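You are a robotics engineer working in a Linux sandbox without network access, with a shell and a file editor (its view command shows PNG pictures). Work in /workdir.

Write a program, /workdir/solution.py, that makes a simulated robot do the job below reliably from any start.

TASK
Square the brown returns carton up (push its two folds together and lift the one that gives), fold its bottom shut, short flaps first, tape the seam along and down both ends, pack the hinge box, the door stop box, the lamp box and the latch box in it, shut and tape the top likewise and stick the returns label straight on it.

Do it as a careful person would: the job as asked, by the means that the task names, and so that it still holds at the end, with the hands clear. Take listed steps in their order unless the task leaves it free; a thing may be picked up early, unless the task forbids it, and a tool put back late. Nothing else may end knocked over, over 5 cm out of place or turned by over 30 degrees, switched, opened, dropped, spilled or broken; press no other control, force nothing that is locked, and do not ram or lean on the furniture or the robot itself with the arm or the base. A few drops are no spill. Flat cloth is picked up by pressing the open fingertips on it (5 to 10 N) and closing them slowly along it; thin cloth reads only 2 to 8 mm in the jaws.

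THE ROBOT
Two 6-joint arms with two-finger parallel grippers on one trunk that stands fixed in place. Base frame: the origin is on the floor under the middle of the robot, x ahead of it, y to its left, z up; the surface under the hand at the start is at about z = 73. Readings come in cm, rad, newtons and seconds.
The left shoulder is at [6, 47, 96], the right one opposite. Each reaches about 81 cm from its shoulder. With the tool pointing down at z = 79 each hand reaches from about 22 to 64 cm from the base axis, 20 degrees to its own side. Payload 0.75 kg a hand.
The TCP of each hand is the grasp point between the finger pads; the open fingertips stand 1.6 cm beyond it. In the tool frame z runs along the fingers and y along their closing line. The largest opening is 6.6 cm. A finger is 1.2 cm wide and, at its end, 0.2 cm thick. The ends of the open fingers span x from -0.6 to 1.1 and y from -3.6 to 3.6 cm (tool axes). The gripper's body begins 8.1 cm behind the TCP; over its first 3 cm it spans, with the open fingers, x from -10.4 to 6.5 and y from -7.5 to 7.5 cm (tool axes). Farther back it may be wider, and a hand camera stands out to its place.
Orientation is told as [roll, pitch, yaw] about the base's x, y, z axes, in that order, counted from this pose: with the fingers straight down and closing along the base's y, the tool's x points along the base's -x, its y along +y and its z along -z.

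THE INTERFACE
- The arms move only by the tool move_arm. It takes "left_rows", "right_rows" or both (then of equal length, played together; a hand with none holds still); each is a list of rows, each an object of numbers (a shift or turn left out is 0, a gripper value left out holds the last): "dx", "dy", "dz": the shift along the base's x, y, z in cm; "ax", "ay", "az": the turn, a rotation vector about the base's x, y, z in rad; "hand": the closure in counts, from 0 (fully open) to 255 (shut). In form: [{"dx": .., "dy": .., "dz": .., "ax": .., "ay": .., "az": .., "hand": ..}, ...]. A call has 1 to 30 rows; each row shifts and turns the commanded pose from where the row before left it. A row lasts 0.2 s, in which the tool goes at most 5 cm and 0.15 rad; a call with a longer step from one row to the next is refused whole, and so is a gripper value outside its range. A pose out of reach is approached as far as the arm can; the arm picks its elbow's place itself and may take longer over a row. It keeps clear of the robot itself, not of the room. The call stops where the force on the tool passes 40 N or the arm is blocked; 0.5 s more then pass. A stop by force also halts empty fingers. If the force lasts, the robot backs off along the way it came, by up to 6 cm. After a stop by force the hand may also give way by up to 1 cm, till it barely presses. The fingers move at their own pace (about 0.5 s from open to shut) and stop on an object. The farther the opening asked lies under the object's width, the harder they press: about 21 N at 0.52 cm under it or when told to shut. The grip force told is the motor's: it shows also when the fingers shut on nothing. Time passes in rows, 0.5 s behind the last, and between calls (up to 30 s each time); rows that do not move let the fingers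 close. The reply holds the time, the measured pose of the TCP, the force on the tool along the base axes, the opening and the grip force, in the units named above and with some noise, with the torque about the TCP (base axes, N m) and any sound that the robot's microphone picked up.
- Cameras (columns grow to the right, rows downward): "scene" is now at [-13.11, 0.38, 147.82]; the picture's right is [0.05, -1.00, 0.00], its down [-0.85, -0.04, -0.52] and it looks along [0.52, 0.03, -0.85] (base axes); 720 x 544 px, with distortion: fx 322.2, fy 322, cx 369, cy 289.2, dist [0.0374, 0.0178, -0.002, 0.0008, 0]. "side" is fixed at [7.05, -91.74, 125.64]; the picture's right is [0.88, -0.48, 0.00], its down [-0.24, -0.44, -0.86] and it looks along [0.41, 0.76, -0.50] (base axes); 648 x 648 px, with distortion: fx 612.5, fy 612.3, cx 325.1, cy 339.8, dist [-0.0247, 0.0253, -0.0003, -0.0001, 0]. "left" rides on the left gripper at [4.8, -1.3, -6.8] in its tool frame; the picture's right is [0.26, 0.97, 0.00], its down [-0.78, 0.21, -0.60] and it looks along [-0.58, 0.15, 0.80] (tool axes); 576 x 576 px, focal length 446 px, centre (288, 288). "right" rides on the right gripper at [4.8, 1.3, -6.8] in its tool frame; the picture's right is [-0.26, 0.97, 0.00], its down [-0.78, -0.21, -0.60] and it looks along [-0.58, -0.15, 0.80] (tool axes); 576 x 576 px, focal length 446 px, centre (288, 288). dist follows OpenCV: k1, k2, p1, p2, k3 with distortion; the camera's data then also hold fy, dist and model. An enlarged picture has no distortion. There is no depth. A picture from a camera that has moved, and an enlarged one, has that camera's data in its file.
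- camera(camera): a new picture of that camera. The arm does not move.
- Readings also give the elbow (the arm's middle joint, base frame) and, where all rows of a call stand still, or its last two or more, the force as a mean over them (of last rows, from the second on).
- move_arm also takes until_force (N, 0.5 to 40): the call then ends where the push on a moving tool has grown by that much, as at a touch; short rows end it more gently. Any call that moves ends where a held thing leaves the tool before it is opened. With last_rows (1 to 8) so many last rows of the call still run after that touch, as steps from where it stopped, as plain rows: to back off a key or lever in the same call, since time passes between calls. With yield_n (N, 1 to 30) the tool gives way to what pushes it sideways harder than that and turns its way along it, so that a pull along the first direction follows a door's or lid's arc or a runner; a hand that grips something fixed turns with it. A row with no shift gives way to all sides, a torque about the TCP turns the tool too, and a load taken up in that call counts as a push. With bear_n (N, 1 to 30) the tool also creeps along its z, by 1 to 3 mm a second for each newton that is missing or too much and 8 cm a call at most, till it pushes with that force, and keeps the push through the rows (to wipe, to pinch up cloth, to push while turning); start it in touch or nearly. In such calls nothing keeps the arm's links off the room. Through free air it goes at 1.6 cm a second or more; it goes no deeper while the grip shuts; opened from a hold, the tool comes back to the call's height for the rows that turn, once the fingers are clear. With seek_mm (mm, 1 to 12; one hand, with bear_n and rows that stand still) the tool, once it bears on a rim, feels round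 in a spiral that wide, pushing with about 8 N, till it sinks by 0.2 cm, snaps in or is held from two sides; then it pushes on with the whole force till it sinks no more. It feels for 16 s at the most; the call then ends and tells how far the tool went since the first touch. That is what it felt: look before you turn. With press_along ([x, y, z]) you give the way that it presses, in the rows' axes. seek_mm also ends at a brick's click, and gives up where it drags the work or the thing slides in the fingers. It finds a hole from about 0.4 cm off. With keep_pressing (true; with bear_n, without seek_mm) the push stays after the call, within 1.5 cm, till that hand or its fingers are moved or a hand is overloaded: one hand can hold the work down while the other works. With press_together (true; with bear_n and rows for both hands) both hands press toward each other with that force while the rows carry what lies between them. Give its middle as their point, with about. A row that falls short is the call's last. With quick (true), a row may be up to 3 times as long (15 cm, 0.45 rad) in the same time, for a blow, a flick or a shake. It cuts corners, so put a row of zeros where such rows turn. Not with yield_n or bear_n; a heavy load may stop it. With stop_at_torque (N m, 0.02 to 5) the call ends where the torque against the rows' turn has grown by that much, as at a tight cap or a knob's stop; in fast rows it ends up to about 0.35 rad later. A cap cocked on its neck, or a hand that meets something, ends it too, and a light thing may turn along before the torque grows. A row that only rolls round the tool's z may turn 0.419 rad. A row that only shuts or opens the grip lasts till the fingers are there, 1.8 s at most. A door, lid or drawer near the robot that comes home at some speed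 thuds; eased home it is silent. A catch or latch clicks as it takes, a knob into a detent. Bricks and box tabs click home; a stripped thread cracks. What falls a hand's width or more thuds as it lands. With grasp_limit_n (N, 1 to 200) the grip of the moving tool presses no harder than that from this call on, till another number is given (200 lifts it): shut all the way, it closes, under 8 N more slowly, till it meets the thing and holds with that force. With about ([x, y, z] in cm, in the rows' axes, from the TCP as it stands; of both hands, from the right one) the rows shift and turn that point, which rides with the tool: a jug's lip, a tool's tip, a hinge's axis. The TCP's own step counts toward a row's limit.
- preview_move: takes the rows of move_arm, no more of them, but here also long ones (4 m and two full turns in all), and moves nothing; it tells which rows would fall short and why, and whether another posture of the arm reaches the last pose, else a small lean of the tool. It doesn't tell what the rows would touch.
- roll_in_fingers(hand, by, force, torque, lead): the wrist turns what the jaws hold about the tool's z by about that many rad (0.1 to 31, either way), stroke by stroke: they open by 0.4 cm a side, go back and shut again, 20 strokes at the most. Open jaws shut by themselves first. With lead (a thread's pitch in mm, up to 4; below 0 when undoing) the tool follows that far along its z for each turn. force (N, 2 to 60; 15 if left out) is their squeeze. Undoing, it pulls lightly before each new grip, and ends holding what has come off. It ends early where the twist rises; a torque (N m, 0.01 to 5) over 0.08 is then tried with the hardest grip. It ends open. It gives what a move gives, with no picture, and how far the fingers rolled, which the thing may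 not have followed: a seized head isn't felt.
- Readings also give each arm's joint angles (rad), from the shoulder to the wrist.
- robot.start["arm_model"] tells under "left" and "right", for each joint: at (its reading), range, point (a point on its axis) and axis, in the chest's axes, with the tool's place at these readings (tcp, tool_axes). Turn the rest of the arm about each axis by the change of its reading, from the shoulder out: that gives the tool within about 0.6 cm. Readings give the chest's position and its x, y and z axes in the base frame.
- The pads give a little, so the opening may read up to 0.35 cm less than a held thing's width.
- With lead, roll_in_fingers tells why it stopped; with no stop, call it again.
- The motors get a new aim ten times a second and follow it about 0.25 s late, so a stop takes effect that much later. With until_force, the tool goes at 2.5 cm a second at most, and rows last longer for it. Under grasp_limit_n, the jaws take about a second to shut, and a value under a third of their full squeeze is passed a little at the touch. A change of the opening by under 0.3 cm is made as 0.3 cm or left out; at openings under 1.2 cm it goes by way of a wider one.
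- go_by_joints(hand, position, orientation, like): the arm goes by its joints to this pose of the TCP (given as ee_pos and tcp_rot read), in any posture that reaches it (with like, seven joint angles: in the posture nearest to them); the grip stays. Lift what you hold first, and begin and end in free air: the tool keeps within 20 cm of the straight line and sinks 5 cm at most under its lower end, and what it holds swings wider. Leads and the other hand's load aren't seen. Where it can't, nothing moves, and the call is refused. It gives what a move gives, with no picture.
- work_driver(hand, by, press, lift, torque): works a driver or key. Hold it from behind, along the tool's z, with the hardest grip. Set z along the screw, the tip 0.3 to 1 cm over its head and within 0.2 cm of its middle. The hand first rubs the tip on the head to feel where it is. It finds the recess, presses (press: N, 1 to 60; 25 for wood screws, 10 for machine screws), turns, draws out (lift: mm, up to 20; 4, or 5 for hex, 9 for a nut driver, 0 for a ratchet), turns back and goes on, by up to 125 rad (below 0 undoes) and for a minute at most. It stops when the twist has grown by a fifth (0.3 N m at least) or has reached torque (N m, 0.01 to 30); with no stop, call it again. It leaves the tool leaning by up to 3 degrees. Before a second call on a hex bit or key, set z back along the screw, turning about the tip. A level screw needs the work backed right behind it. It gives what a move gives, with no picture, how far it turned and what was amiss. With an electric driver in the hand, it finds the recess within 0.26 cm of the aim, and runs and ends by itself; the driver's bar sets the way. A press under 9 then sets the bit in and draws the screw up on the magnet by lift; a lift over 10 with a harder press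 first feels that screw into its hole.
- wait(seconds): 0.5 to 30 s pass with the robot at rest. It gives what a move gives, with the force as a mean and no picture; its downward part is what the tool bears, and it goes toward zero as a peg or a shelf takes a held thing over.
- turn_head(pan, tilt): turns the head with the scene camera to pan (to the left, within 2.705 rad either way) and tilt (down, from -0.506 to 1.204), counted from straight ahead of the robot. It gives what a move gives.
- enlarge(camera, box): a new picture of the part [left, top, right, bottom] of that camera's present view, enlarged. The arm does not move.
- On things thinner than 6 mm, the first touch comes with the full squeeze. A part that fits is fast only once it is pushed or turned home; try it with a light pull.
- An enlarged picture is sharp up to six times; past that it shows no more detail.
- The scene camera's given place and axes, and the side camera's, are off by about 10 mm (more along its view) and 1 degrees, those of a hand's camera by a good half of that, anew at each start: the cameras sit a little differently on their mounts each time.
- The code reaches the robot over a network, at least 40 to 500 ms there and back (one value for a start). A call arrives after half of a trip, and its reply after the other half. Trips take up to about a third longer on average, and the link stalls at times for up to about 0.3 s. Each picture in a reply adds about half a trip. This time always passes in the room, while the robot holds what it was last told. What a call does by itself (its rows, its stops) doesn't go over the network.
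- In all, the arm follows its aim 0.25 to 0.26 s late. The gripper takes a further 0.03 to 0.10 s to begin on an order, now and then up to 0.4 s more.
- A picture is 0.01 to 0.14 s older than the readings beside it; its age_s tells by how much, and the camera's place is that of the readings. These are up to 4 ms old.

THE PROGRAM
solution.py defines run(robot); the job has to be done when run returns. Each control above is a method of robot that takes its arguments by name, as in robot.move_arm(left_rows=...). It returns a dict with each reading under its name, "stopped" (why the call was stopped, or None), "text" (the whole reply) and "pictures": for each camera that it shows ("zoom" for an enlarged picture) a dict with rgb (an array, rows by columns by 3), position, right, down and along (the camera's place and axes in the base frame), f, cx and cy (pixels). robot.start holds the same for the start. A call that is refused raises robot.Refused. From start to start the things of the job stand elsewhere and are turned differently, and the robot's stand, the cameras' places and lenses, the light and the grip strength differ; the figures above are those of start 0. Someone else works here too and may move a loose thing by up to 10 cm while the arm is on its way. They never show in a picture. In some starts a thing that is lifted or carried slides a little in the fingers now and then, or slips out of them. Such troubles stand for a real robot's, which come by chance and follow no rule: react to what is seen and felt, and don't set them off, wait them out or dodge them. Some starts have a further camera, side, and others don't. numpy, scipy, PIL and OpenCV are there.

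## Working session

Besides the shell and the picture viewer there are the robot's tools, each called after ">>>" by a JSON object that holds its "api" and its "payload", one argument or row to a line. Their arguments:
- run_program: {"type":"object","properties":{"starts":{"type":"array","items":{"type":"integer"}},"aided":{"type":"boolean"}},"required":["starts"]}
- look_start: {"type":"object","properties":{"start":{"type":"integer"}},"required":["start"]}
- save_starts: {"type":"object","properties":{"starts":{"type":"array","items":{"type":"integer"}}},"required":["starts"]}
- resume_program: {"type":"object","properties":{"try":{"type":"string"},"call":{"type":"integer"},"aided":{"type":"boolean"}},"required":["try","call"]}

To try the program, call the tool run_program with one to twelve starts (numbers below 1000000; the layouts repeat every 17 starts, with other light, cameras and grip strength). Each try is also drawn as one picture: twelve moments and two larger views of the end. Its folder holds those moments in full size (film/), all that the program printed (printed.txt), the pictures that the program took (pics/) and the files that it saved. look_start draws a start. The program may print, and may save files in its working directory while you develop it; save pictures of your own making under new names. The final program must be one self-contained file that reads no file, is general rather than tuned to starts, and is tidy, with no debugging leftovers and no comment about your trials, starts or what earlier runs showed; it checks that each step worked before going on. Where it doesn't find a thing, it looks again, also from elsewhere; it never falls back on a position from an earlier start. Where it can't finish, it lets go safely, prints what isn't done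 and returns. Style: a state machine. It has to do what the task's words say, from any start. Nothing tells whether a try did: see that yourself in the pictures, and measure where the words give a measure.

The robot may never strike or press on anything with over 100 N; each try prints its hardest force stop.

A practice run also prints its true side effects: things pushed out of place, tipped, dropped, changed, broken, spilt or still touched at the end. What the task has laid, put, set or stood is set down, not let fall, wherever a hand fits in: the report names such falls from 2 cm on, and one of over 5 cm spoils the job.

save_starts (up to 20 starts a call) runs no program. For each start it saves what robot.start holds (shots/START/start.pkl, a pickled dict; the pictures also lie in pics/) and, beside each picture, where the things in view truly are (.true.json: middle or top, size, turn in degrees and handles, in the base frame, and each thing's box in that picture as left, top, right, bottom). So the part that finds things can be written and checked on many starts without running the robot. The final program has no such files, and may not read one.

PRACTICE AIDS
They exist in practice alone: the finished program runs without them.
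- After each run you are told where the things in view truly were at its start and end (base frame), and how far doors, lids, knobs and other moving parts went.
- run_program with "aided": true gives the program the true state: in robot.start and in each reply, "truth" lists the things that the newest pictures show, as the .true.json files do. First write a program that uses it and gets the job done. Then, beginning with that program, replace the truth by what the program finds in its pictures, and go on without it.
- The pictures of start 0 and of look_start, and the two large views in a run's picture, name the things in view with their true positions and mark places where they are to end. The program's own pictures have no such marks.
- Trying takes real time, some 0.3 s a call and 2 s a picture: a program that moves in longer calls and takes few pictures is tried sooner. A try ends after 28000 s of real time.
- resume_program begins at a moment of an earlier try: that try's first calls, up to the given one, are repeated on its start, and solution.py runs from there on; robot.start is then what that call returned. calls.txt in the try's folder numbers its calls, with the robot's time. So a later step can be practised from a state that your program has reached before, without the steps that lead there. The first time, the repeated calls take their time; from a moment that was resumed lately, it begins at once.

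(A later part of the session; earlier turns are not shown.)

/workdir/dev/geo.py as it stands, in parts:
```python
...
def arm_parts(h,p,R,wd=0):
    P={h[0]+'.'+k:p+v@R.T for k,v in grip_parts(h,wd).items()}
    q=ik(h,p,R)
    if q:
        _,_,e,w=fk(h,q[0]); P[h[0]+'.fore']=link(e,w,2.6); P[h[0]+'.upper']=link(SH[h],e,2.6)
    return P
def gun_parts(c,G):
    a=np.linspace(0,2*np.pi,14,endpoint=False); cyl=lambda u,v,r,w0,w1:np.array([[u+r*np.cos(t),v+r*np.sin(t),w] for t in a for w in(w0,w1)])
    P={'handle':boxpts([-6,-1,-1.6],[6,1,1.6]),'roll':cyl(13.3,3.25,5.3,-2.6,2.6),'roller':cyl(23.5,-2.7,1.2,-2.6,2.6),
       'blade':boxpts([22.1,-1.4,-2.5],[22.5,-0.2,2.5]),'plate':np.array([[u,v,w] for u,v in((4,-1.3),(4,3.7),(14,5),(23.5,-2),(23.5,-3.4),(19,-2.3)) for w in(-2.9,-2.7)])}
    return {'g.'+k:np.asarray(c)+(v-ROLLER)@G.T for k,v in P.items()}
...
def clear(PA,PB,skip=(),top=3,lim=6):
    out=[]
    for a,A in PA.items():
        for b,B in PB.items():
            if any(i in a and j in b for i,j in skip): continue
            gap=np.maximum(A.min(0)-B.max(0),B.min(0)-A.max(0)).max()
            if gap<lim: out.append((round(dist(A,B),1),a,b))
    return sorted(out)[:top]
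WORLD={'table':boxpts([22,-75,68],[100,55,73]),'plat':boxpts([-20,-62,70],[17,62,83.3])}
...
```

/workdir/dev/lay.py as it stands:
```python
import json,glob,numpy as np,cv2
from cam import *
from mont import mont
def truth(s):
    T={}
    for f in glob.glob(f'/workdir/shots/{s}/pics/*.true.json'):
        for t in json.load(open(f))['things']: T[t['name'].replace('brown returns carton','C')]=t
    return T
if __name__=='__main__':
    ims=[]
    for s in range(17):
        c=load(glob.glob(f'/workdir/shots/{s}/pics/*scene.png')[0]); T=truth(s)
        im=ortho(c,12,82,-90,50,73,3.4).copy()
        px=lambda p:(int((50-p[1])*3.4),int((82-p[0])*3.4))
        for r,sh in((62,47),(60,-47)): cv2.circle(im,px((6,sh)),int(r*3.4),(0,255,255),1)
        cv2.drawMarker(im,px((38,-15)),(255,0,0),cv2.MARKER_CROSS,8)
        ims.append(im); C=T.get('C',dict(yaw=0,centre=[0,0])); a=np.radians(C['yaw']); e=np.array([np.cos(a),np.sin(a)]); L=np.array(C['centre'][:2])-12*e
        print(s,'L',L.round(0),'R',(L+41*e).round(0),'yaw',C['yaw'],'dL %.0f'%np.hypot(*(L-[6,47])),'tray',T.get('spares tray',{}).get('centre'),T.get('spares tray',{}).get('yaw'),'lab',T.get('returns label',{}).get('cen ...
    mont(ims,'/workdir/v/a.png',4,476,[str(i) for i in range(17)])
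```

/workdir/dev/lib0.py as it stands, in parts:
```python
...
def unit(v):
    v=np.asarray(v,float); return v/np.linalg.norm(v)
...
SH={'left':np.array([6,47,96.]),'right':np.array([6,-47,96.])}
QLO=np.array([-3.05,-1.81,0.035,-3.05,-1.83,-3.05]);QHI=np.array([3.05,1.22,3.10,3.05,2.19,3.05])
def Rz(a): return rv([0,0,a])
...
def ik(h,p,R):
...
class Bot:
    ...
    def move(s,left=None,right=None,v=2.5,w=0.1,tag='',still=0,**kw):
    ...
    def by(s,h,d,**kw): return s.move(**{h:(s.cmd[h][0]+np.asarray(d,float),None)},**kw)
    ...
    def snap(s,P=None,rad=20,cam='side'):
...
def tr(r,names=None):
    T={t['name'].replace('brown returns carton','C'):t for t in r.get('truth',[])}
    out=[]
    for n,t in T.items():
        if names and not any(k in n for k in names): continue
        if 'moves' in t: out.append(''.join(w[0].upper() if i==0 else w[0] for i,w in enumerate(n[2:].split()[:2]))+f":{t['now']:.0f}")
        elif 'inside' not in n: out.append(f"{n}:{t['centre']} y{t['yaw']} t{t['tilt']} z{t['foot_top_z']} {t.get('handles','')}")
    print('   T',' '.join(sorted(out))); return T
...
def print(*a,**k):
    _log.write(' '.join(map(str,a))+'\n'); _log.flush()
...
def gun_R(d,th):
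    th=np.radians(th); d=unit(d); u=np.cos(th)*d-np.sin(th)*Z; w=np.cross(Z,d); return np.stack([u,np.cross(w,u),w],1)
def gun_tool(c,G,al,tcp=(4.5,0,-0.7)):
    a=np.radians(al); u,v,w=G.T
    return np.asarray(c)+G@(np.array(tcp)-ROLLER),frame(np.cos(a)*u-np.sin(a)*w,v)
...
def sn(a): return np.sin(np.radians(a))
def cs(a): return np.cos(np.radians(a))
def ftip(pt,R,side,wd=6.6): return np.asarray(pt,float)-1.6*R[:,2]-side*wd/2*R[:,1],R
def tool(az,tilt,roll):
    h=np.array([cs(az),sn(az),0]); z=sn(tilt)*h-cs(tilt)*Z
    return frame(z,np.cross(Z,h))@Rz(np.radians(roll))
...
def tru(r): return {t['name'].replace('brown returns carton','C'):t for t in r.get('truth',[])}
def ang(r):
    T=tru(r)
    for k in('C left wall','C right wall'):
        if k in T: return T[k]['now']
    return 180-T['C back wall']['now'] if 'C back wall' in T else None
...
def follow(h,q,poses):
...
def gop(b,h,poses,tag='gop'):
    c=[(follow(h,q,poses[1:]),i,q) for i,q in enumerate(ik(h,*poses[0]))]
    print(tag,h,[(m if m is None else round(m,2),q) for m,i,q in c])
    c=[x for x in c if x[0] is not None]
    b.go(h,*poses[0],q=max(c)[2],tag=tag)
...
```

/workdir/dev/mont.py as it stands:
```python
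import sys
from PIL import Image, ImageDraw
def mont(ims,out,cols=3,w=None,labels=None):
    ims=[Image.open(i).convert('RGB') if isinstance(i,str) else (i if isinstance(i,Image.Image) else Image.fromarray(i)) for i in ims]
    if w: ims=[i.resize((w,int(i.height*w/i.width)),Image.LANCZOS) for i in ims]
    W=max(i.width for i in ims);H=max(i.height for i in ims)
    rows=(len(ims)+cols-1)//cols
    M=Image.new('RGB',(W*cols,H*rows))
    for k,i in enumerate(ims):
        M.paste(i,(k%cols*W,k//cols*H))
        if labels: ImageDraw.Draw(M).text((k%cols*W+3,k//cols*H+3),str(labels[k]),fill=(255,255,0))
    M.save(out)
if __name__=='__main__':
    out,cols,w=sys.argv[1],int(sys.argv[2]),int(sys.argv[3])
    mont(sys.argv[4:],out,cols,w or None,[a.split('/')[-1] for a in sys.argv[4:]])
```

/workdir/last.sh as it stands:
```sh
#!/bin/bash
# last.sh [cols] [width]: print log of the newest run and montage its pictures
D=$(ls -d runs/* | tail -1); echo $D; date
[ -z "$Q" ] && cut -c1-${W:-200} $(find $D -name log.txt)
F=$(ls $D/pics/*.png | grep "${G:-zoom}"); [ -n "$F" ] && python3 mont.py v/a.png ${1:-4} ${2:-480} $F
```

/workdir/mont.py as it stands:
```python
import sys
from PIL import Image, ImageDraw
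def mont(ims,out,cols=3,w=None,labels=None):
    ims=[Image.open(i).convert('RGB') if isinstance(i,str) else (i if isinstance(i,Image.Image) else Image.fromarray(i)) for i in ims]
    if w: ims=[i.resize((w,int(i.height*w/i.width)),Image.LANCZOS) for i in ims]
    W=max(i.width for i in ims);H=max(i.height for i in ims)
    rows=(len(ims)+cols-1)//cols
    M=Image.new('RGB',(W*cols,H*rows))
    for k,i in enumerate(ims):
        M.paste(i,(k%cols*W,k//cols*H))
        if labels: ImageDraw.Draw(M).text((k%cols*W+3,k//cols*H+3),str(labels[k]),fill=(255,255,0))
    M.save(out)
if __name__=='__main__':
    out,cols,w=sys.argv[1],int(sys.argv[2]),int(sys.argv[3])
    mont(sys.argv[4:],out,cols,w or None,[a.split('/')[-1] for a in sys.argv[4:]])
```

```bash
cd /workdir && python3 dev/lay.py
```

```text
0 L [ 35. -10.] R [ 45. -50.] yaw -76.0 dL 64 tray [34.9, 11.3, 73.6] -87.0 lab [50.4, 1.5, 80.5] -61.0
1 L [39. -2.] R [ 36. -42.] yaw -93.0 dL 58 tray [34.8, 13.2, 73.6] 83.0 lab [50.9, 8.3, 80.5] -104.0
2 L [38.  3.] R [ 36. -38.] yaw -93.0 dL 55 tray [34.4, 15.0, 73.6] 3.0 lab [52.4, 18.9, 80.5] -77.0
3 L [ 47. -10.] R [ 47. -51.] yaw -90.0 dL 70 tray [38.4, 13.8, 73.6] -71.0 lab [56.9, 5.7, 80.5] -90.0
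4 L [49. -3.] R [ 38. -42.] yaw -106.0 dL 66 tray [34.3, 15.1, 73.6] 8.0 lab [52.4, 7.9, 80.5] -78.0
5 L [47. -9.] R [ 47. -50.] yaw -90.0 dL 69 tray [40.4, 14.9, 73.6] 12.0 lab [59.0, 9.5, 80.5] -65.0
6 L [44. -0.] R [ 44. -42.] yaw -90.0 dL 61 tray [38.7, 13.5, 73.6] -89.0 lab [58.1, 14.8, 80.5] -124.0
7 L [ 43. -13.] R [ 51. -53.] yaw -78.0 dL 70 tray [37.4, 13.0, 73.6] 96.0 lab [51.8, 9.9, 80.5] -83.0
8 L [37.  7.] R [ 41. -34.] yaw -84.0 dL 51 tray [34.3, 26.3, 73.6] 79.0 lab [55.6, 23.1, 80.5] -115.0
9 L [-12.   0.] R [29.  0.] yaw 0 dL 50 tray [34.7, 14.7, 73.6] -69.0 lab [52.4, 22.3, 80.5] -114.0
10 L [48. -1.] R [ 43. -42.] yaw -96.0 dL 64 tray [36.6, 13.9, 73.6] 117.0 lab [54.8, 13.7, 80.5] -86.0
11 L [ 36. -15.] R [ 53. -52.] yaw -65.0 dL 69 tray [33.0, 10.9, 73.6] 85.0 lab [49.1, 4.7, 80.5] -69.0
12 L [47. -5.] R [ 43. -46.] yaw -96.0 dL 66 tray [35.3, 10.3, 73.6] -99.0 lab [54.4, 10.2, 80.5] -107.0
13 L [54. -4.] R [ 42. -44.] yaw -107.0 dL 70 tray [39.9, 21.4, 73.6] 90.0 lab [57.8, 10.4, 80.5] -75.0
14 L [42.  0.] R [ 42. -41.] yaw -90.0 dL 59 tray [36.4, 18.5, 73.6] -95.0 lab [51.9, 15.7, 80.5] -90.0
15 L [45. -3.] R [ 45. -44.] yaw -90.0 dL 63 tray [38.7, 19.2, 73.6] 75.0 lab [58.4, 6.0, 80.5] -90.0
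16 L [41.  0.] R [ 51. -39.] yaw -76.0 dL 58 tray [40.3, 29.2, 73.6] -175.0 lab [58.5, 22.5, 80.5] -106.0
```

View /workdir/v/a.png

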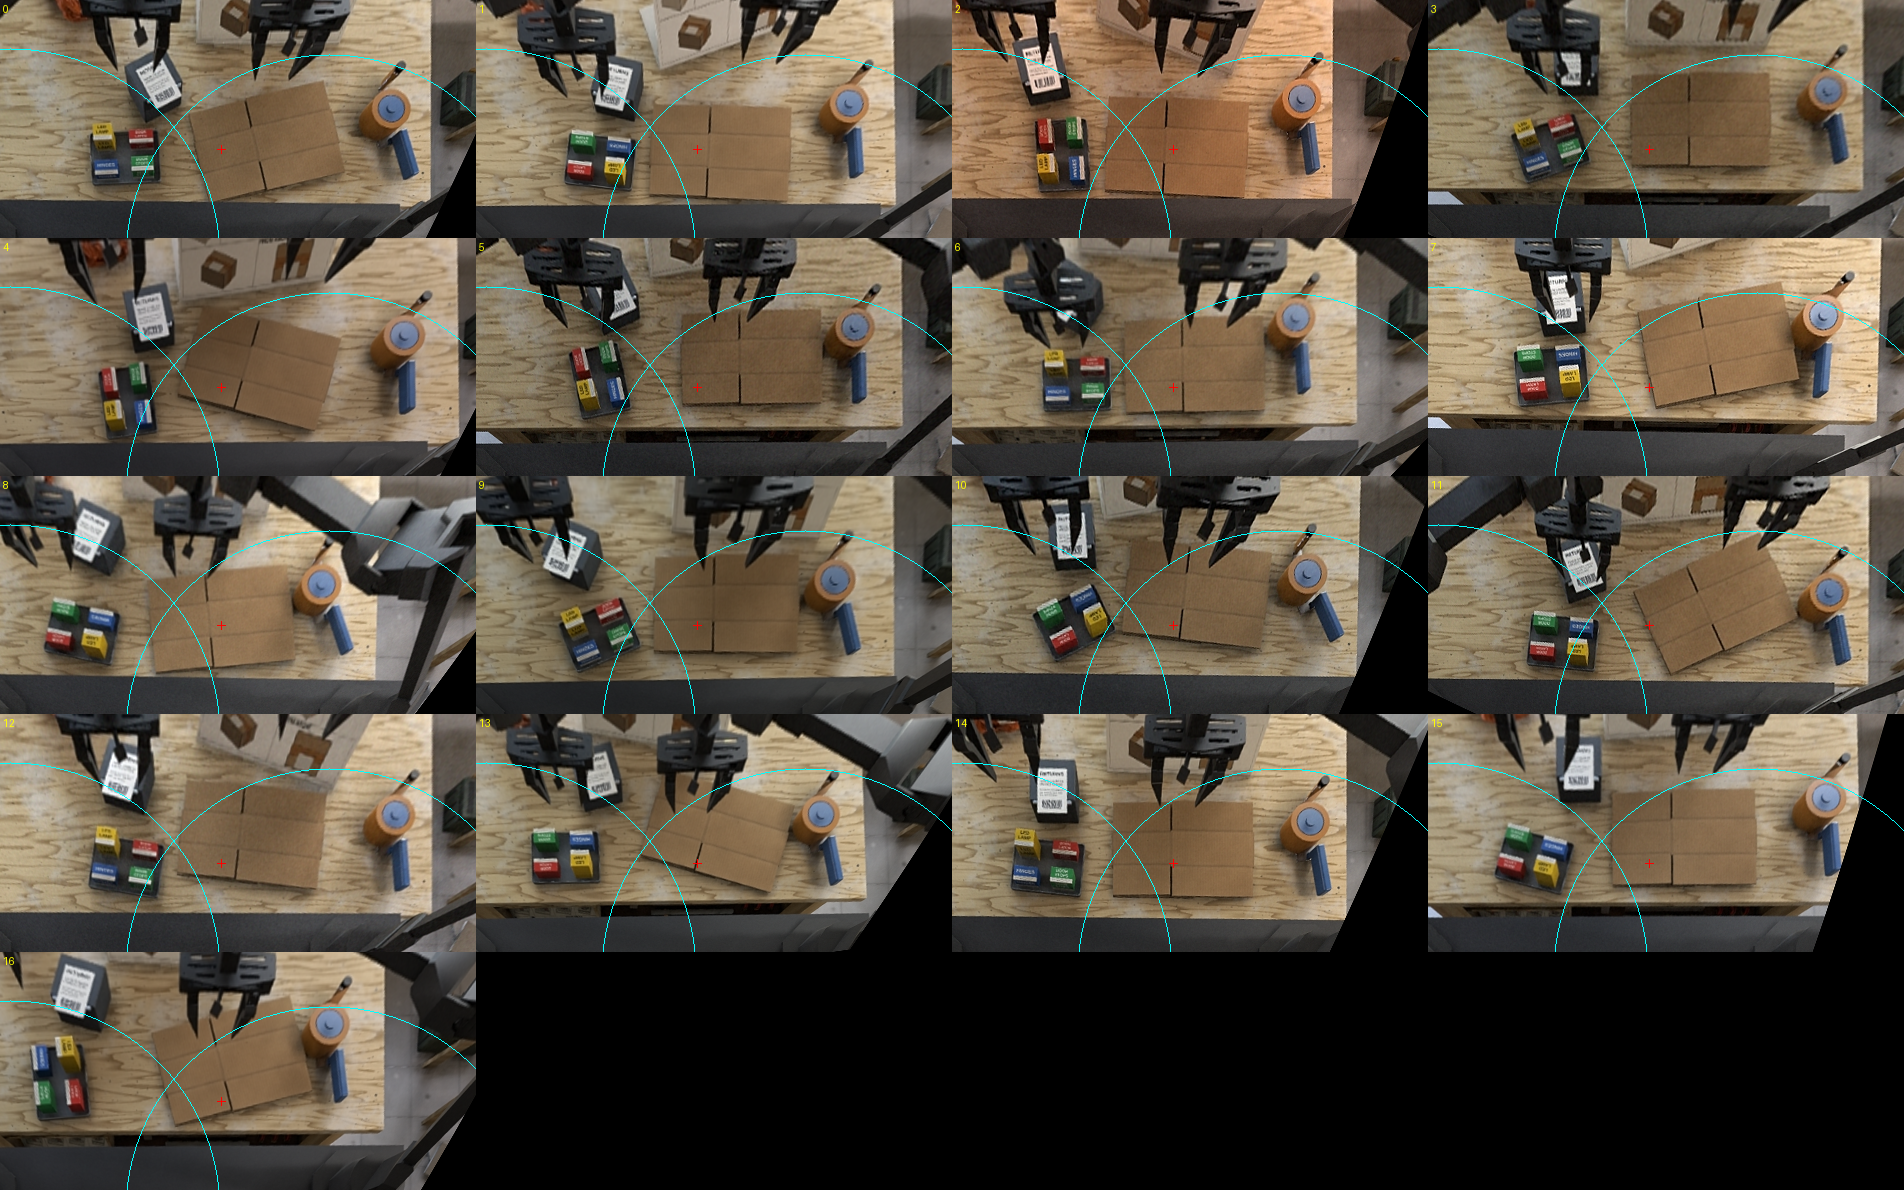

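```bash
cd /workdir && cat dev/p1.py; cat dev/cam.py; tail -32 runs/007_start0/solution.py; ls runs/007_start0/pics | head -40
```

```text
from geo import *
from mont import mont
e=Rz(np.radians(-76))@X; n=np.cross(Z,e); C=np.array([37.7,-21.5,73.17]); H=C-12*e-4.7*n
W=dict(WORLD,tray=obb([34.9,11.3,76],[17,13,6],-87),feed=obb([52.7,2.8,76.7],[12,11.8,7.5],-61))
res=[]
for az in(30,45,60,75):
  for tilt in(40,50,60,70):
    for roll in(0,90,180,270):
      for z in(2.5,5,8):
        R=tool(-76+az,tilt,roll); worst=(9,)
        for a in(0,45,90,112):
            pt=H+6*(-cs(a)*n+sn(a)*e)+z*Z; p=tip(pt,R)[0]
            if not ik('left',p,R): worst=(-1,); break
            c=clear(arm_parts('left',p,R),dict(W,**carton(C,e,n,90,Lb=a)),skip=(('l.f1','c.Lb'),('l.f-1','c.Lb')),top=1)
            worst=min(worst,c[0]+(a,))
        res.append((worst,az,tilt,roll,z))
for r in sorted(res,reverse=True)[:12]: print(r)
import numpy as np, json, cv2
from PIL import Image
def load(path):
    c=json.load(open(path.replace('.png','.json')))
    for k in('position','right','down','along','dist'):
        if k in c: c[k]=np.array(c[k],float)
    c['rgb']=np.array(Image.open(path).convert('RGB'))
    return c
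def proj(c,P):
    P=np.atleast_2d(P)-c['position']
    x=P@c['right'];y=P@c['down'];z=P@c['along']
    x=x/z;y=y/z
    if 'dist' in c:
        k1,k2,p1,p2,k3=c['dist'];r2=x*x+y*y;g=1+k1*r2+k2*r2*r2+k3*r2**3
        x,y=x*g+2*p1*x*y+p2*(r2+2*x*x),y*g+p1*(r2+2*y*y)+2*p2*x*y
    return np.stack([c['f']*x+c['cx'],c.get('fy',c['f'])*y+c['cy']],-1)
def ray(c,uv):
    uv=np.atleast_2d(np.array(uv,float))
    K=np.array([[c['f'],0,c['cx']],[0,c.get('fy',c['f']),c['cy']],[0,0,1]])
    n=cv2.undistortPoints(uv[:,None],K,c.get('dist',np.zeros(5)))[:,0]
    d=n[:,:1]*c['right']+n[:,1:]*c['down']+c['along']
    return d/np.linalg.norm(d,axis=1,keepdims=True)
def hit(c,uv,z):
    d=ray(c,uv); return c['position']+d*((z-c['position'][2])/d[:,2])[:,None]
def ortho(c,x0,x1,y0,y1,z,s=20):
    xs=np.arange(x1,x0,-1/s);ys=np.arange(y1,y0,-1/s)
    X,Y=np.meshgrid(xs,ys,indexing='ij')
    uv=proj(c,np.stack([X.ravel(),Y.ravel(),np.full(X.size,z)],1)).reshape(*X.shape,2).astype(np.float32)
    return cv2.remap(c['rgb'],uv[...,0],uv[...,1],cv2.INTER_CUBIC)
def tr(r,names=None):
    T={t['name'].replace('brown returns carton','C'):t for t in r.get('truth',[])}
    out=[]
    for n,t in T.items():
        if names and not any(k in n for k in names): continue
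        if 'moves' in t: out.append(f"{n[2:]}:{t['now']:.0f}")
        elif 'inside' not in n: out.append(f"{n}:{t['centre']} y{t['yaw']} t{t['tilt']} z{t['foot_top_z']} {t.get('handles','')}")
    print('   T',' | '.join(out)); return T
_log=open('log.txt','w')
def print(*a,**k):
    _log.write(' '.join(map(str,a))+'\n'); _log.flush()
X,Y,Z=np.eye(3)
ROLLER=np.array([23.5,-2.7,0])
def gun_R(d,th):
    th=np.radians(th); d=unit(d); u=np.cos(th)*d-np.sin(th)*Z; w=np.cross(Z,d); return np.stack([u,np.cross(w,u),w],1)
def gun_tool(c,G,al,tcp=(4.5,0,-0.7)):
    a=np.radians(al); u,v,w=G.T
    return np.asarray(c)+G@(np.array(tcp)-ROLLER),frame(np.cos(a)*u-np.sin(a)*w,v)
def run(robot):
    b=Bot(robot); h='right'; al=52
    d=-Rz(np.radians(14))@X; c0=np.array([38.,-17.9,82.])
    P=lambda c,th: gun_tool(c,gun_R(d,th),al)
    for th,pr in((90,0.8),(56,0.6),(135,0.6)):
        c=c0
        b.move(right=P(c,th),v=1.5,w=0.06,still=2,tag='up')
        b.move(right=P(c-[0,0,9],th),v=0.4,until_force=6,tag='touch')
        b.by(h,[0,0,-pr],still=4,tag='press')
        tr(b.snap([36,-18,78],12),['gun'])
        for i in range(3):
            b.by(h,d*3,v=0.4,still=0,tag='drag')
        b.by(h,[0,0,5],v=0.4,tag='raise')
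        tr(b.snap([34,-18,78],12),['gun'])
018_side.json
018_side.png
019_zoom.json
019_zoom.png
026_zoom.json
026_zoom.png
031_zoom.json
031_zoom.png
038_zoom.json
038_zoom.png
044_zoom.json
044_zoom.png
050_zoom.json
050_zoom.png
```

```bash
cd /workdir && cat > dev/p2.py <<'E'
from geo import *
def path(Cc,az,top,al,th1=80,th2=150):
    d=np.array([cs(az),sn(az),0]); c=lambda s,z:np.array([*Cc,top])+s*d+z*Z
    W=[(-13.3,-5,th1),(-13.3,0,th1),(-12,1.2,85),(0,1.2,110),(12,1.2,135),(13.3,0,th2),(13.3,-5,th2),(13.3,-5,th2-15)]
    return [(c(s,z),gun_R(d,th)) for s,z,th in W]
if __name__=='__main__':
  for al in(52,30):
    for az in range(0,360,15):
        out=[]
        for top in(91.8,83.6):
            W=path((39,-17),az,top,al); P=[gun_tool(c,G,al) for c,G in W]
            m=[follow('right',q,P[1:]) for q in ik('right',*P[0])]; m=[x for x in m if x is not None]
            cl=min((clear({**arm_parts('right',*p,2),**gun_parts(*w)},WORLD,top=1) or [(9,)])[0] for p,w in zip(P,W))
            out.append((round(max(m),2) if m else None,[int(np.linalg.norm(p-20*R[:,2]-SH['right'])) for p,R in (P[0],P[3],P[6])],cl))
        if any(o[0] for o in out): print(al,az,out)
E
python3 dev/p2.py 2>&1 | sed 's/np.float64//g'
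```

```text
52 180 [(None, [60, 39, 18], ((6.0), 'g.plate', 'plat')), ((0.29), [57, 34, 16], (0.0, 'g.plate', 'plat'))]
```

```bash
cd /workdir && cat > dev/p3.py <<'E'
from p2 import *
import geo
def ikf(h,p,R):
    lo,hi=geo.QLO.copy(),geo.QHI.copy(); geo.QLO[:]=-9; geo.QHI[:]=9; q=ik(h,p,R); geo.QLO[:]=lo; geo.QHI[:]=hi; return q
for al in(52,):
  for top in(91.8,):
    for az in range(0,360,20):
        W=path((39,-17),az,top,al); P=[gun_tool(c,G,al) for c,G in W]
        print(az,end=' ')
        for i in(0,3,6):
            p,R=P[i]; q=ikf('right',p,R); w=p-20*R[:,2]
            print(w.round(0),int(np.linalg.norm(w-SH['right'])),q[0][[1,2,3,4,5]].round(1) if q else None,end=' | ')
        print()
E
python3 dev/p3.py 2>&1 | sed 's/np.float64//g'
```

```text
0 [ 18.  -2. 117.] 51 [ 0.4  1.3 -0.4  2.3 -0.3] | [ 47.  -2. 123.] 66 None | [ 78.  -2. 105.] 85 None | 
20 [ 14. -10. 117.] 43 [ 0.1  1.8 -0.6  2.  -0.5] | [ 42.  -0. 123.] 64 None | [ 71.  11. 105.] 86 None | 
40 [ 13. -19. 117.] 35 [-0.2  2.1 -0.8  1.7 -0.8] | [ 36.  -0. 123.] 61 None | [ 59.  20. 105.] 85 None | 
60 [ 15. -28. 117.] 29 [-0.5  2.3 -1.   1.3 -1.2] | [ 30.  -2. 123.] 57 [ 0.6  0.8 -1.   1.9 -2. ] | [ 45.  24. 105.] 82 None | 
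80 [ 20. -35. 117.] 28 [-0.5  2.4 -0.9  0.7 -1.7] | [ 26.  -6. 123.] 52 [ 0.3  1.2 -1.   1.6 -2. ] | [ 31.  24. 105.] 75 None | 
100 [ 28. -41. 117.] 31 [-0.4  2.3  0.1  0.4 -3. ] | [ 23. -12. 123.] 47 [ 0.1  1.5 -0.9  1.2 -2.2] | [ 17.  19. 105.] 67 None | 
120 [ 37. -43. 117.] 37 [-0.1  2.   0.8  0.6  2.3] | [ 22. -17. 123.] 43 [-0.1  1.7 -0.9  0.9 -2.4] | [  6.   9. 105.] 56 [ 0.9  0.9 -1.3  1.6 -2.5] | 
140 [ 46. -42. 117.] 45 [0.2 1.7 0.9 0.9 2. ] | [ 23. -23. 123.] 40 [-0.2  1.9 -0.5  0.6 -3. ] | [ -1.  -3. 105.] 44 [ 0.5  1.7 -1.4  1.3 -2.2] | 
160 [ 54. -38. 117.] 53 [0.5 1.2 0.9 1.2 2. ] | [ 26. -28. 123.] 38 [-0.3  2.   0.3  0.5  2.3] | [ -3. -18. 105.] 31 [ 0.1  2.2 -1.6  1.1 -2. ] | 
180 [ 60. -32. 117.] 60 [0.9 0.4 0.9 1.6 2.1] | [ 31. -32. 123.] 39 [-0.2  1.9  0.8  0.9  1.6] | [ -0. -32. 105.] 18 [-0.4  2.7 -1.8  0.9 -1.9] | 
200 [ 64. -24. 117.] 66 None | [ 36. -34. 123.] 42 [-0.1  1.8  1.   1.3  1.2] | [  7. -45. 105.] 9 [-1.2  3.   1.2  0.3  0.7] | 
220 [ 65. -15. 117.] 70 None | [ 42. -34. 123.] 47 [0.1 1.5 0.9 1.6 1. ] | [ 19. -54. 105.] 16 [-0.4  2.8  0.9  1.7 -0.5] | 
240 [ 63.  -6. 117.] 73 None | [ 48. -32. 123.] 52 [0.3 1.3 0.9 1.9 0.9] | [ 33. -58. 105.] 30 [ 0.   2.3  0.7  1.9 -0.6] | 
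260 [ 58.   1. 117.] 73 None | [ 52. -28. 123.] 57 [0.5 0.9 0.9 2.3 0.8] | [ 47. -58. 105.] 43 [ 0.4  1.7  0.6  2.1 -0.6] | 
280 [ 50.   7. 117.] 72 None | [ 55. -22. 123.] 61 None | [ 61. -53. 105.] 55 [ 0.8  1.   0.5  2.5 -0.6] | 
300 [ 41.   9. 117.] 69 None | [ 56. -17. 123.] 64 None | [ 72. -43. 105.] 66 None | 
320 [ 32.   8. 117.] 64 None | [ 55. -11. 123.] 66 None | [ 79. -31. 105.] 74 None | 
340 [ 24.   4. 117.] 58 [ 0.7  0.7 -0.2  2.6 -0. ] | [ 52.  -6. 123.] 67 None | [ 81. -16. 105.] 81 None | 
```

```bash
cd /workdir && tail -3 runs/023_start14/calls.txt && cat >> dev/lib0.py <<'E'
def stand(r):
    "standing carton from the truth: corners L, A, R, B on the bench, wall angle"
    T=tru(r); th=ang(r)
    C=np.array(T['C']['centre']); e=Rz(np.radians(T['C']['yaw']))@X
    for k in('C front bottom flap','C back bottom flap'):
        if k in T: a=np.array(T[k]['axis']); a[2]=0; e=unit(a)*np.sign(a@e)
    up=T['C inside']['top'][2]>C[2]
    m=np.cross(Z,e)*(1 if up else -1); C=C*[1,1,0]+.17*m; d=cs(th)*e+sn(th)*m
    return C-12*e,C+12*e,C+12*e+17*d,C-12*e+17*d,th,e,m
def azi(v): return np.degrees(np.arctan2(v[1],v[0]))
def hd(a): return np.array([cs(a),sn(a),0])
E
cat > dev/e1.py <<'E'
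def run(robot):
    b=Bot(robot); b.snap()
    az=-65; e=hd(az); m=np.cross(Z,e); Cc=np.array([38,-20,0.])
    Hn=Cc+8.5*m-8*e+91.6*Z
    def pin(t,dz):
        R=tool(az+90,t,-90); return Hn+dz*Z-7.6*R[:,2],R
    b.move(right=[pin(-14,3),pin(-14,-0.1)],v=1,w=0.05)
    r=b.snap(Cc+88*Z,26); tr(r,['C'])
    b.move(right=pin(0,-0.1),v=1,w=0.05)
    r=b.snap(Cc+88*Z,26); tr(r,['C']); 
    L,A,R_,B,th,e,m=stand(robot.camera(camera='scene')); print(L,A,R_,B,th,azi(e))
    def push(t,s=11.5):
        d=cs(t)*e+sn(t)*m; o=-sn(t)*e+cs(t)*m
        return B-s*d+.6*o+89.5*Z
    R=tool(az-15,60,90); lo=lambda pt,R=R:ftip(pt,R,-np.sign(R[2,1]),0)
    way=[lo(push(t)) for t in(15,30,45,60,75,90)]
    gop(b,'left',[lo(push(10)+8*Z-3*e)]+way)
    for w in(way[:3],way[3:]):
        b.move(left=w,v=1); tr(b.snap(Cc+88*Z,26),['C'])
    print(stand(robot.camera(camera='scene')))
E
cat dev/lib0.py dev/e1.py > solution.py
```

```text
42 53.9 s enlarge
43 55.5 s move_arm
44 55.5 s enlarge
```

>>> {"api": "resume_program", "payload": {
  "try": "023_start14",
  "call": 43,
  "aided": true
}}

```text
start 14: the program ran to its end; ended at 71 s after 13 calls; force stops 0; side effects: returns carton left is still touched; returns carton back bottom is still touched; picture: runs/024_start14/film.png
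truly, at the start (base frame, cm): brown returns carton middle [42.0, -11.8, 73.2], turned -90.0 degrees; hinge box middle [32.9, 24.1, 74.9], turned -95.0 degrees; brown returns carton inside top [37.5, -11.8, 81.8], turned -90.0 degrees; door stop box middle [31.9, 13.9, 75.4], turned -95.0 degrees; lamp box middle [40.7, 23.3, 76.3], turned -95.0 degrees; latch box middle [39.9, 13.1, 75.1], turned -95.0 degrees; returns label middle [51.9, 15.7, 80.5], turned -90.0 degrees; brown returns carton left bottom flap middle [33.0, -8.3, 73.9], turned to 0.0 degrees (shut 90.0, open 0.0); brown returns carton front bottom flap middle [32.6, -11.8, 73.2], turned to 0.0 degrees (shut 90.0, open 0.0); brown returns carton left wall middle [42.0, -8.3, 73.9], turned to 2.0 degrees (shut 90.0, open 0.0); brown returns carton back bottom flap middle [32.6, -28.8, 74.2], turned to 0.0 degrees (shut 90.0, open 0.0); brown returns carton back wall middle [42.0, -28.8, 74.2], turned to 178.0 degrees (shut 90.0, open 0.0); brown returns carton left top flap middle [51.0, -8.3, 73.9], turned to 0.0 degrees (shut 90.0, open 0.0); brown returns carton front top flap middle [51.4, -11.8, 73.2], turned to 0.0 degrees (shut 90.0, open 0.0); brown returns carton right bottom flap middle [33.0, -32.3, 73.5], turned to -0.0 degrees (shut 90.0, open 0.0); spares tray middle [36.4, 18.5, 73.6], turned -95.0 degrees
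truly, at the end (base frame, cm): brown returns carton middle [28.7, -21.1, 86.5], turned -71.0 degrees; hinge box middle [32.9, 24.1, 74.9], turned -95.0 degrees; brown returns carton inside top [36.3, -18.5, 92.1], turned -71.0 degrees; door stop box middle [31.9, 13.9, 75.4], turned -95.0 degrees; lamp box middle [40.7, 23.3, 76.3], turned -95.0 degrees; latch box middle [39.9, 13.1, 75.1], turned -95.0 degrees; returns label middle [51.9, 15.7, 80.5], turned -90.0 degrees; brown returns carton left wall middle [33.3, -8.9, 87.6], turned to 75.2 degrees (shut 90.0, open 0.0); brown returns carton left bottom flap middle [32.2, -9.3, 96.5], turned to -0.0 degrees (shut 90.0, open 0.0); brown returns carton back bottom flap middle [45.1, -20.0, 98.1], turned to -6.8 degrees (shut 90.0, open 0.0); brown returns carton left top flap middle [34.5, -8.4, 78.7], turned to -1.4 degrees (shut 90.0, open 0.0); brown returns carton back wall middle [45.9, -19.8, 88.8], turned to 104.8 degrees (shut 90.0, open 0.0); brown returns carton front bottom flap middle [27.5, -21.5, 95.8], turned to 0.4 degrees (shut 90.0, open 0.0); brown returns carton front top flap middle [30.1, -20.7, 77.2], turned to 2.5 degrees (shut 90.0, open 0.0); brown returns carton right bottom flap middle [40.1, -32.4, 96.5], turned to 0.0 degrees (shut 90.0, open 0.0); brown returns carton back top flap middle [47.1, -19.3, 79.5], turned to -1.2 degrees (shut 90.0, open 0.0)
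truly, parts that move: brown returns carton left bottom flap turns from 90 (shut) to 0 (open) degrees: 0 at the start, 0 to 0.1 on the way, -0 at the end; brown returns carton front bottom flap turns from 90 (shut) to 0 (open) degrees: 0 at the start, 0 to 0.9 on the way, 0.4 at the end; brown returns carton left wall turns from 90 (shut) to 0 (open) degrees: 2 at the start, 2 to 75.2 on the way, 75.2 at the end; brown returns carton back bottom flap turns from 90 (shut) to 0 (open) degrees: 0 at the start, -35 to 0 on the way, -6.8 at the end; brown returns carton back wall turns from 90 (shut) to 0 (open) degrees: 178 at the start, 104.8 to 178 on the way, 104.8 at the end; brown returns carton left top flap turns from 90 (shut) to 0 (open) degrees: 0 at the start, -1.4 to 0 on the way, -1.4 at the end; brown returns carton front top flap turns from 90 (shut) to 0 (open) degrees: 0 at the start, 0 to 3.2 on the way, 2.5 at the end; brown returns carton right bottom flap turns from 90 (shut) to 0 (open) degrees: -0 at the start, -0.1 to -0 on the way, 0 at the end
```

```bash
cd /workdir && W=220 ./last.sh 4 400
```

```text
runs/024_start14
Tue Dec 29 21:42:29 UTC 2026
 t=58.3 r p[44.28, -12.23, 101.91] r[0.166, 0.012, 1.873] F[-4.9, -6.3, -2.5] T[0.02, -0.1, -0.11] w0.24 g33.2 
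    ! ['right hand out of reach, approached as far as the arm can: row 11 (row 11: joint 5 at its end (1 is at the shoulder); short by 0.8 cm and 0.035 rad)']
   T Bb:-16 Bt:-1 Bw:156 C:[33.9, -6.2, 89.0] y-74.0 t85 z[83.5, 94.4]  Fb:0 Lb:-0 Lt:-1 Lw:24 Rb:0 Rw:24
 t=60.0 r p[42.8, -13.04, 101.34] r[-0.061, -0.009, 1.887] F[9.4, 8.8, 2.2] T[0.01, 0.02, 0.05] w0.24 g33.3 
   T Bb:-16 Bt:-1 Bw:156 C:[35.3, -5.7, 87.0] y-73.0 t72 z[81.5, 92.6]  Fb:0 Lb:-0 Lt:-1 Lw:24 Rb:0 Rw:24
[31.99  5.84  0.  ] [ 38.93 -17.14   0.  ] [ 50.09 -29.97   0.  ] [43.15 -6.99  0.  ] 24.2 -73.19130837379315
gop left [(np.float64(0.25), array([0.66, 0.16, 1.98, 1.45, 0.62, 2.87])), (np.float64(0.67), array([ 0.66,  0.16,  1.98, -1.69, -0.62, -0.28]))]
gop t=63.3 l p[37.2, 7.61, 97.93] r[1.042, 0.007, -2.974] F[0.5, -1.7, 1.8] T[0.02, -0.08, 0.03] w0.0 g25.4 
 t=67.3 l p[33.75, 1.43, 89.22] r[1.023, -0.012, -2.942] F[-1.4, 6.6, 2.4] T[-0.08, 0.09, -0.09] w0.0 g25.2 
   T Bb:-14 Bw:147 C:[32.9, -8.1, 86.6] y-70.0 t74 z[81.1, 92.0]  Fb:0 Ft:3 Lb:-0 Lt:-1 Lw:33 Rb:0 Rw:33
 t=70.3 l p[32.21, -7.31, 88.9] r[1.016, -0.002, -2.955] F[-4.0, 9.9, 1.7] T[-0.02, 0.0, -0.07] w0.0 g25.7 
   T Bb:-7 Bt:-1 Bw:105 C:[28.7, -21.1, 86.5] y-71.0 t82 z[81.5, 91.5]  Fb:0 Ft:3 Lb:-0 Lw:75 Rb:0 Rw:75
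(array([24.89, -9.72,  0.  ]), array([ 32.84, -32.37,   0.  ]), array([ 49.78, -31.05,   0.  ]), array([41.83, -8.4 ,  0.  ]), 75.1, array([ 0.33, -0.94,  0.  ]), array([ 0.94,  0.33, -0.  ]))
```

View /workdir/v/a.png

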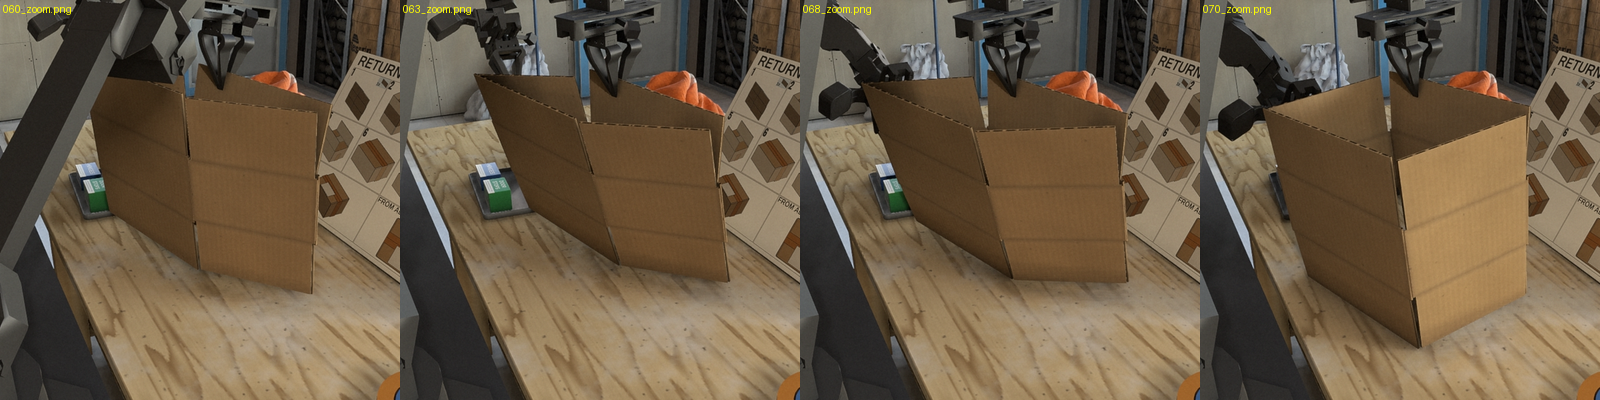

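```bash
cd /workdir && tail -3 runs/024_start14/calls.txt && cat > dev/e1.py <<'E'
def run(robot):
    b=Bot(robot); b.snap(); Cc=np.array([38,-20,0.])
    b.move(right=(b.cmd['right'][0]+[0,0,-2.4],None),left=(b.cmd['left'][0]+[0,0,-0.3],None),v=0.6,still=2)
    tr(b.snap(Cc+88*Z,26),['C'])
    for i in range(2):
        L,A,R_,B,th,e,m=stand(robot.camera(camera='scene')); print(L,A,R_,B,th,azi(e))
        b.by('left',e*np.radians(90-th)*11.5*1.1,v=0.6,still=2)
    L,A,R_,B,th,e,m=stand(robot.camera(camera='scene')); print(L,A,R_,B,th,azi(e))
    tr(b.snap(Cc+88*Z,26),['C'])
    p,R=b.cmd['left']; P=p+1.6*R[:,2]; az=azi(R[:,2]); sd=-np.sign(R[2,1])
    q=ftip(P,R,sd)[0]-p
    b.r=robot.move_arm(left_rows=[dict(dx=q[0]/6,dy=q[1]/6,dz=q[2]/6,hand=255*(5-i)/6) for i in range(6)]); b.cmd['left']=(p+q,R)
    tr(b.snap(Cc+88*Z,26),['C'])
    for t in(45,30,18):
        b.move(left=ftip(P,tool(azi(e),t,90),sd),v=0.8,w=0.05,still=2); tr(b.snap(Cc+88*Z,26),['C'])
E
cat dev/lib0.py dev/e1.py > solution.py
```

```text
54 70.3 s move_arm
55 70.4 s enlarge
56 70.5 s camera
```

>>> {"api": "resume_program", "payload": {
  "try": "024_start14",
  "call": 54,
  "aided": true
}}

```text
start 14: the program ran to its end; ended at 85 s after 18 calls; force stops 0; side effects: returns carton back bottom is still touched; returns carton left bottom is still touched; picture: runs/025_start14/film.png
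truly, at the start (base frame, cm): brown returns carton middle [42.0, -11.8, 73.2], turned -90.0 degrees; hinge box middle [32.9, 24.1, 74.9], turned -95.0 degrees; brown returns carton inside top [37.5, -11.8, 81.8], turned -90.0 degrees; door stop box middle [31.9, 13.9, 75.4], turned -95.0 degrees; lamp box middle [40.7, 23.3, 76.3], turned -95.0 degrees; latch box middle [39.9, 13.1, 75.1], turned -95.0 degrees; returns label middle [51.9, 15.7, 80.5], turned -90.0 degrees; brown returns carton left bottom flap middle [33.0, -8.3, 73.9], turned to 0.0 degrees (shut 90.0, open 0.0); brown returns carton front bottom flap middle [32.6, -11.8, 73.2], turned to 0.0 degrees (shut 90.0, open 0.0); brown returns carton left wall middle [42.0, -8.3, 73.9], turned to 2.0 degrees (shut 90.0, open 0.0); brown returns carton back bottom flap middle [32.6, -28.8, 74.2], turned to 0.0 degrees (shut 90.0, open 0.0); brown returns carton back wall middle [42.0, -28.8, 74.2], turned to 178.0 degrees (shut 90.0, open 0.0); brown returns carton left top flap middle [51.0, -8.3, 73.9], turned to 0.0 degrees (shut 90.0, open 0.0); brown returns carton front top flap middle [51.4, -11.8, 73.2], turned to 0.0 degrees (shut 90.0, open 0.0); brown returns carton right bottom flap middle [33.0, -32.3, 73.5], turned to -0.0 degrees (shut 90.0, open 0.0); spares tray middle [36.4, 18.5, 73.6], turned -95.0 degrees
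truly, at the end (base frame, cm): brown returns carton middle [35.5, -34.3, 86.6], turned -73.0 degrees; hinge box middle [32.9, 24.1, 74.9], turned -95.0 degrees; brown returns carton inside top [43.7, -31.7, 91.1], turned -73.0 degrees; door stop box middle [31.9, 13.9, 75.4], turned -95.0 degrees; lamp box middle [40.7, 23.3, 76.3], turned -95.0 degrees; latch box middle [39.9, 13.1, 75.1], turned -95.0 degrees; returns label middle [51.9, 15.7, 80.5], turned -90.0 degrees; brown returns carton left wall middle [36.7, -15.7, 86.7], turned to 128.2 degrees (shut 90.0, open 0.0); brown returns carton left bottom flap middle [36.7, -15.7, 95.7], turned to 0.4 degrees (shut 90.0, open 0.0); brown returns carton back bottom flap middle [45.2, -20.2, 96.1], turned to 2.0 degrees (shut 90.0, open 0.0); brown returns carton left top flap middle [36.7, -15.6, 77.7], turned to -1.3 degrees (shut 90.0, open 0.0); brown returns carton back wall middle [45.4, -20.2, 86.7], turned to 51.8 degrees (shut 90.0, open 0.0); brown returns carton back top flap middle [45.5, -20.1, 77.3], turned to -1.2 degrees (shut 90.0, open 0.0); brown returns carton front bottom flap middle [35.4, -34.3, 96.0], turned to 0.4 degrees (shut 90.0, open 0.0); brown returns carton front top flap middle [35.5, -34.3, 77.3], turned to 0.2 degrees (shut 90.0, open 0.0); brown returns carton right bottom flap middle [44.1, -38.8, 95.7], turned to 0.0 degrees (shut 90.0, open 0.0)
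truly, parts that move: brown returns carton left bottom flap turns from 90 (shut) to 0 (open) degrees: 0 at the start, 0 to 0.8 on the way, 0.4 at the end; brown returns carton front bottom flap turns from 90 (shut) to 0 (open) degrees: 0 at the start, 0 to 0.4 on the way, 0.4 at the end; brown returns carton left wall turns from 90 (shut) to 0 (open) degrees: 2 at the start, 2 to 128.2 on the way, 128.2 at the end; brown returns carton back bottom flap turns from 90 (shut) to 0 (open) degrees: 0 at the start, -15.6 to 2.3 on the way, 2 at the end; brown returns carton back wall turns from 90 (shut) to 0 (open) degrees: 178 at the start, 51.8 to 178 on the way, 51.8 at the end; brown returns carton left top flap turns from 90 (shut) to 0 (open) degrees: 0 at the start, -1.4 to 0 on the way, -1.3 at the end; brown returns carton front top flap turns from 90 (shut) to 0 (open) degrees: 0 at the start, 0 to 3.2 on the way, 0.2 at the end; brown returns carton right bottom flap turns from 90 (shut) to 0 (open) degrees: -0 at the start, -0 to -0 on the way, 0 at the end
```

```bash
cd /workdir && W=220 ./last.sh 3 420
```

```text
runs/025_start14
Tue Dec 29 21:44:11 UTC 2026
 t=72.2 l p[32.23, -7.54, 88.7] r[1.014, -0.011, -2.951] F[-2.6, 9.0, 2.9] T[0.03, 0.06, -0.08] w0.0 g25.0 
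 t=72.2 r p[42.94, -13.32, 99.44] r[-0.073, -0.007, 1.888] F[9.2, 4.4, 3.3] T[-0.13, 0.2, 0.32] w0.27 g32.8 
   T Bb:1 Bt:-1 Bw:104 C:[28.1, -21.5, 86.6] y-71.0 t90 z[81.6, 91.7]  Fb:0 Ft:2 Lb:-0 Lt:-1 Lw:76 Rb:0
[ 24.43 -10.07   0.  ] [ 32.09 -32.82   0.  ] [ 49.03 -31.36   0.  ] [41.37 -8.62  0.  ] 76.3 -71.38430799266897
 t=74.6 l p[32.72, -10.43, 88.53] r[1.013, -0.007, -2.964] F[-5.3, 11.4, 2.5] T[0.0, 0.0, -0.07] w0.0 g24.5 
[ 25.74 -15.14   0.  ] [ 33.18 -37.96   0.  ] [ 48.95 -31.59   0.  ] [41.5  -8.78  0.  ] 93.9 -71.92767785104051
 t=76.1 l p[32.57, -10.12, 88.1] r[1.011, -0.011, -2.958] F[3.6, -6.0, -2.7] T[0.06, -0.03, 0.1] w0.0 g25.3 
[ 25.65 -14.71   0.  ] [ 32.88 -37.59   0.  ] [ 48.79 -31.6    0.  ] [41.56 -8.72  0.  ] 93.1 -72.47443162627712
   T Bb:2 Bt:-1 Bw:87 C:[29.1, -26.2, 86.6] y-72.0 t90 z[81.6, 91.7]  Fb:0 Ft:1 Lb:-0 Lt:-1 Lw:93 Rb:0
   T Bb:2 Bt:-1 Bw:71 C:[31.4, -30.4, 86.6] y-72.0 t90 z[81.6, 91.7]  Fb:0 Ft:1 Lb:0 Lt:-1 Lw:109 Rb:0
 t=80.5 l p[32.62, -12.64, 91.24] r[0.785, -0.002, -2.859] F[-6.5, 11.1, 0.7] T[-0.14, -0.13, -0.07] w6.58 g0.0 
   T Bb:2 Bt:-1 Bw:65 C:[32.5, -31.6, 86.6] y-73.0 t90 z[81.6, 91.7]  Fb:0 Ft:1 Lb:1 Lt:-1 Lw:115 Rb:0
 t=82.7 l p[33.16, -13.4, 91.05] r[0.529, -0.007, -2.857] F[-7.9, 16.0, 0.5] T[-0.39, -0.24, 0.04] w6.57 g0.0 
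   T Bb:2 Bt:-1 Bw:60 C:[33.6, -32.8, 86.6] y-73.0 t90 z[81.6, 91.7]  Fb:0 Ft:1 Lb:1 Lt:-1 Lw:120 Rb:0
 t=84.8 l p[33.4, -13.95, 90.99] r[0.407, -0.018, -2.861] F[-1.7, 2.0, 2.2] T[-0.11, -0.13, -0.04] w6.59 g0.0 
   T Bb:2 Bt:-1 Bw:52 C:[35.5, -34.3, 86.6] y-73.0 t90 z[81.6, 91.7]  Fb:0 Ft:0 Lb:0 Lt:-1 Lw:128 Rb:0
```

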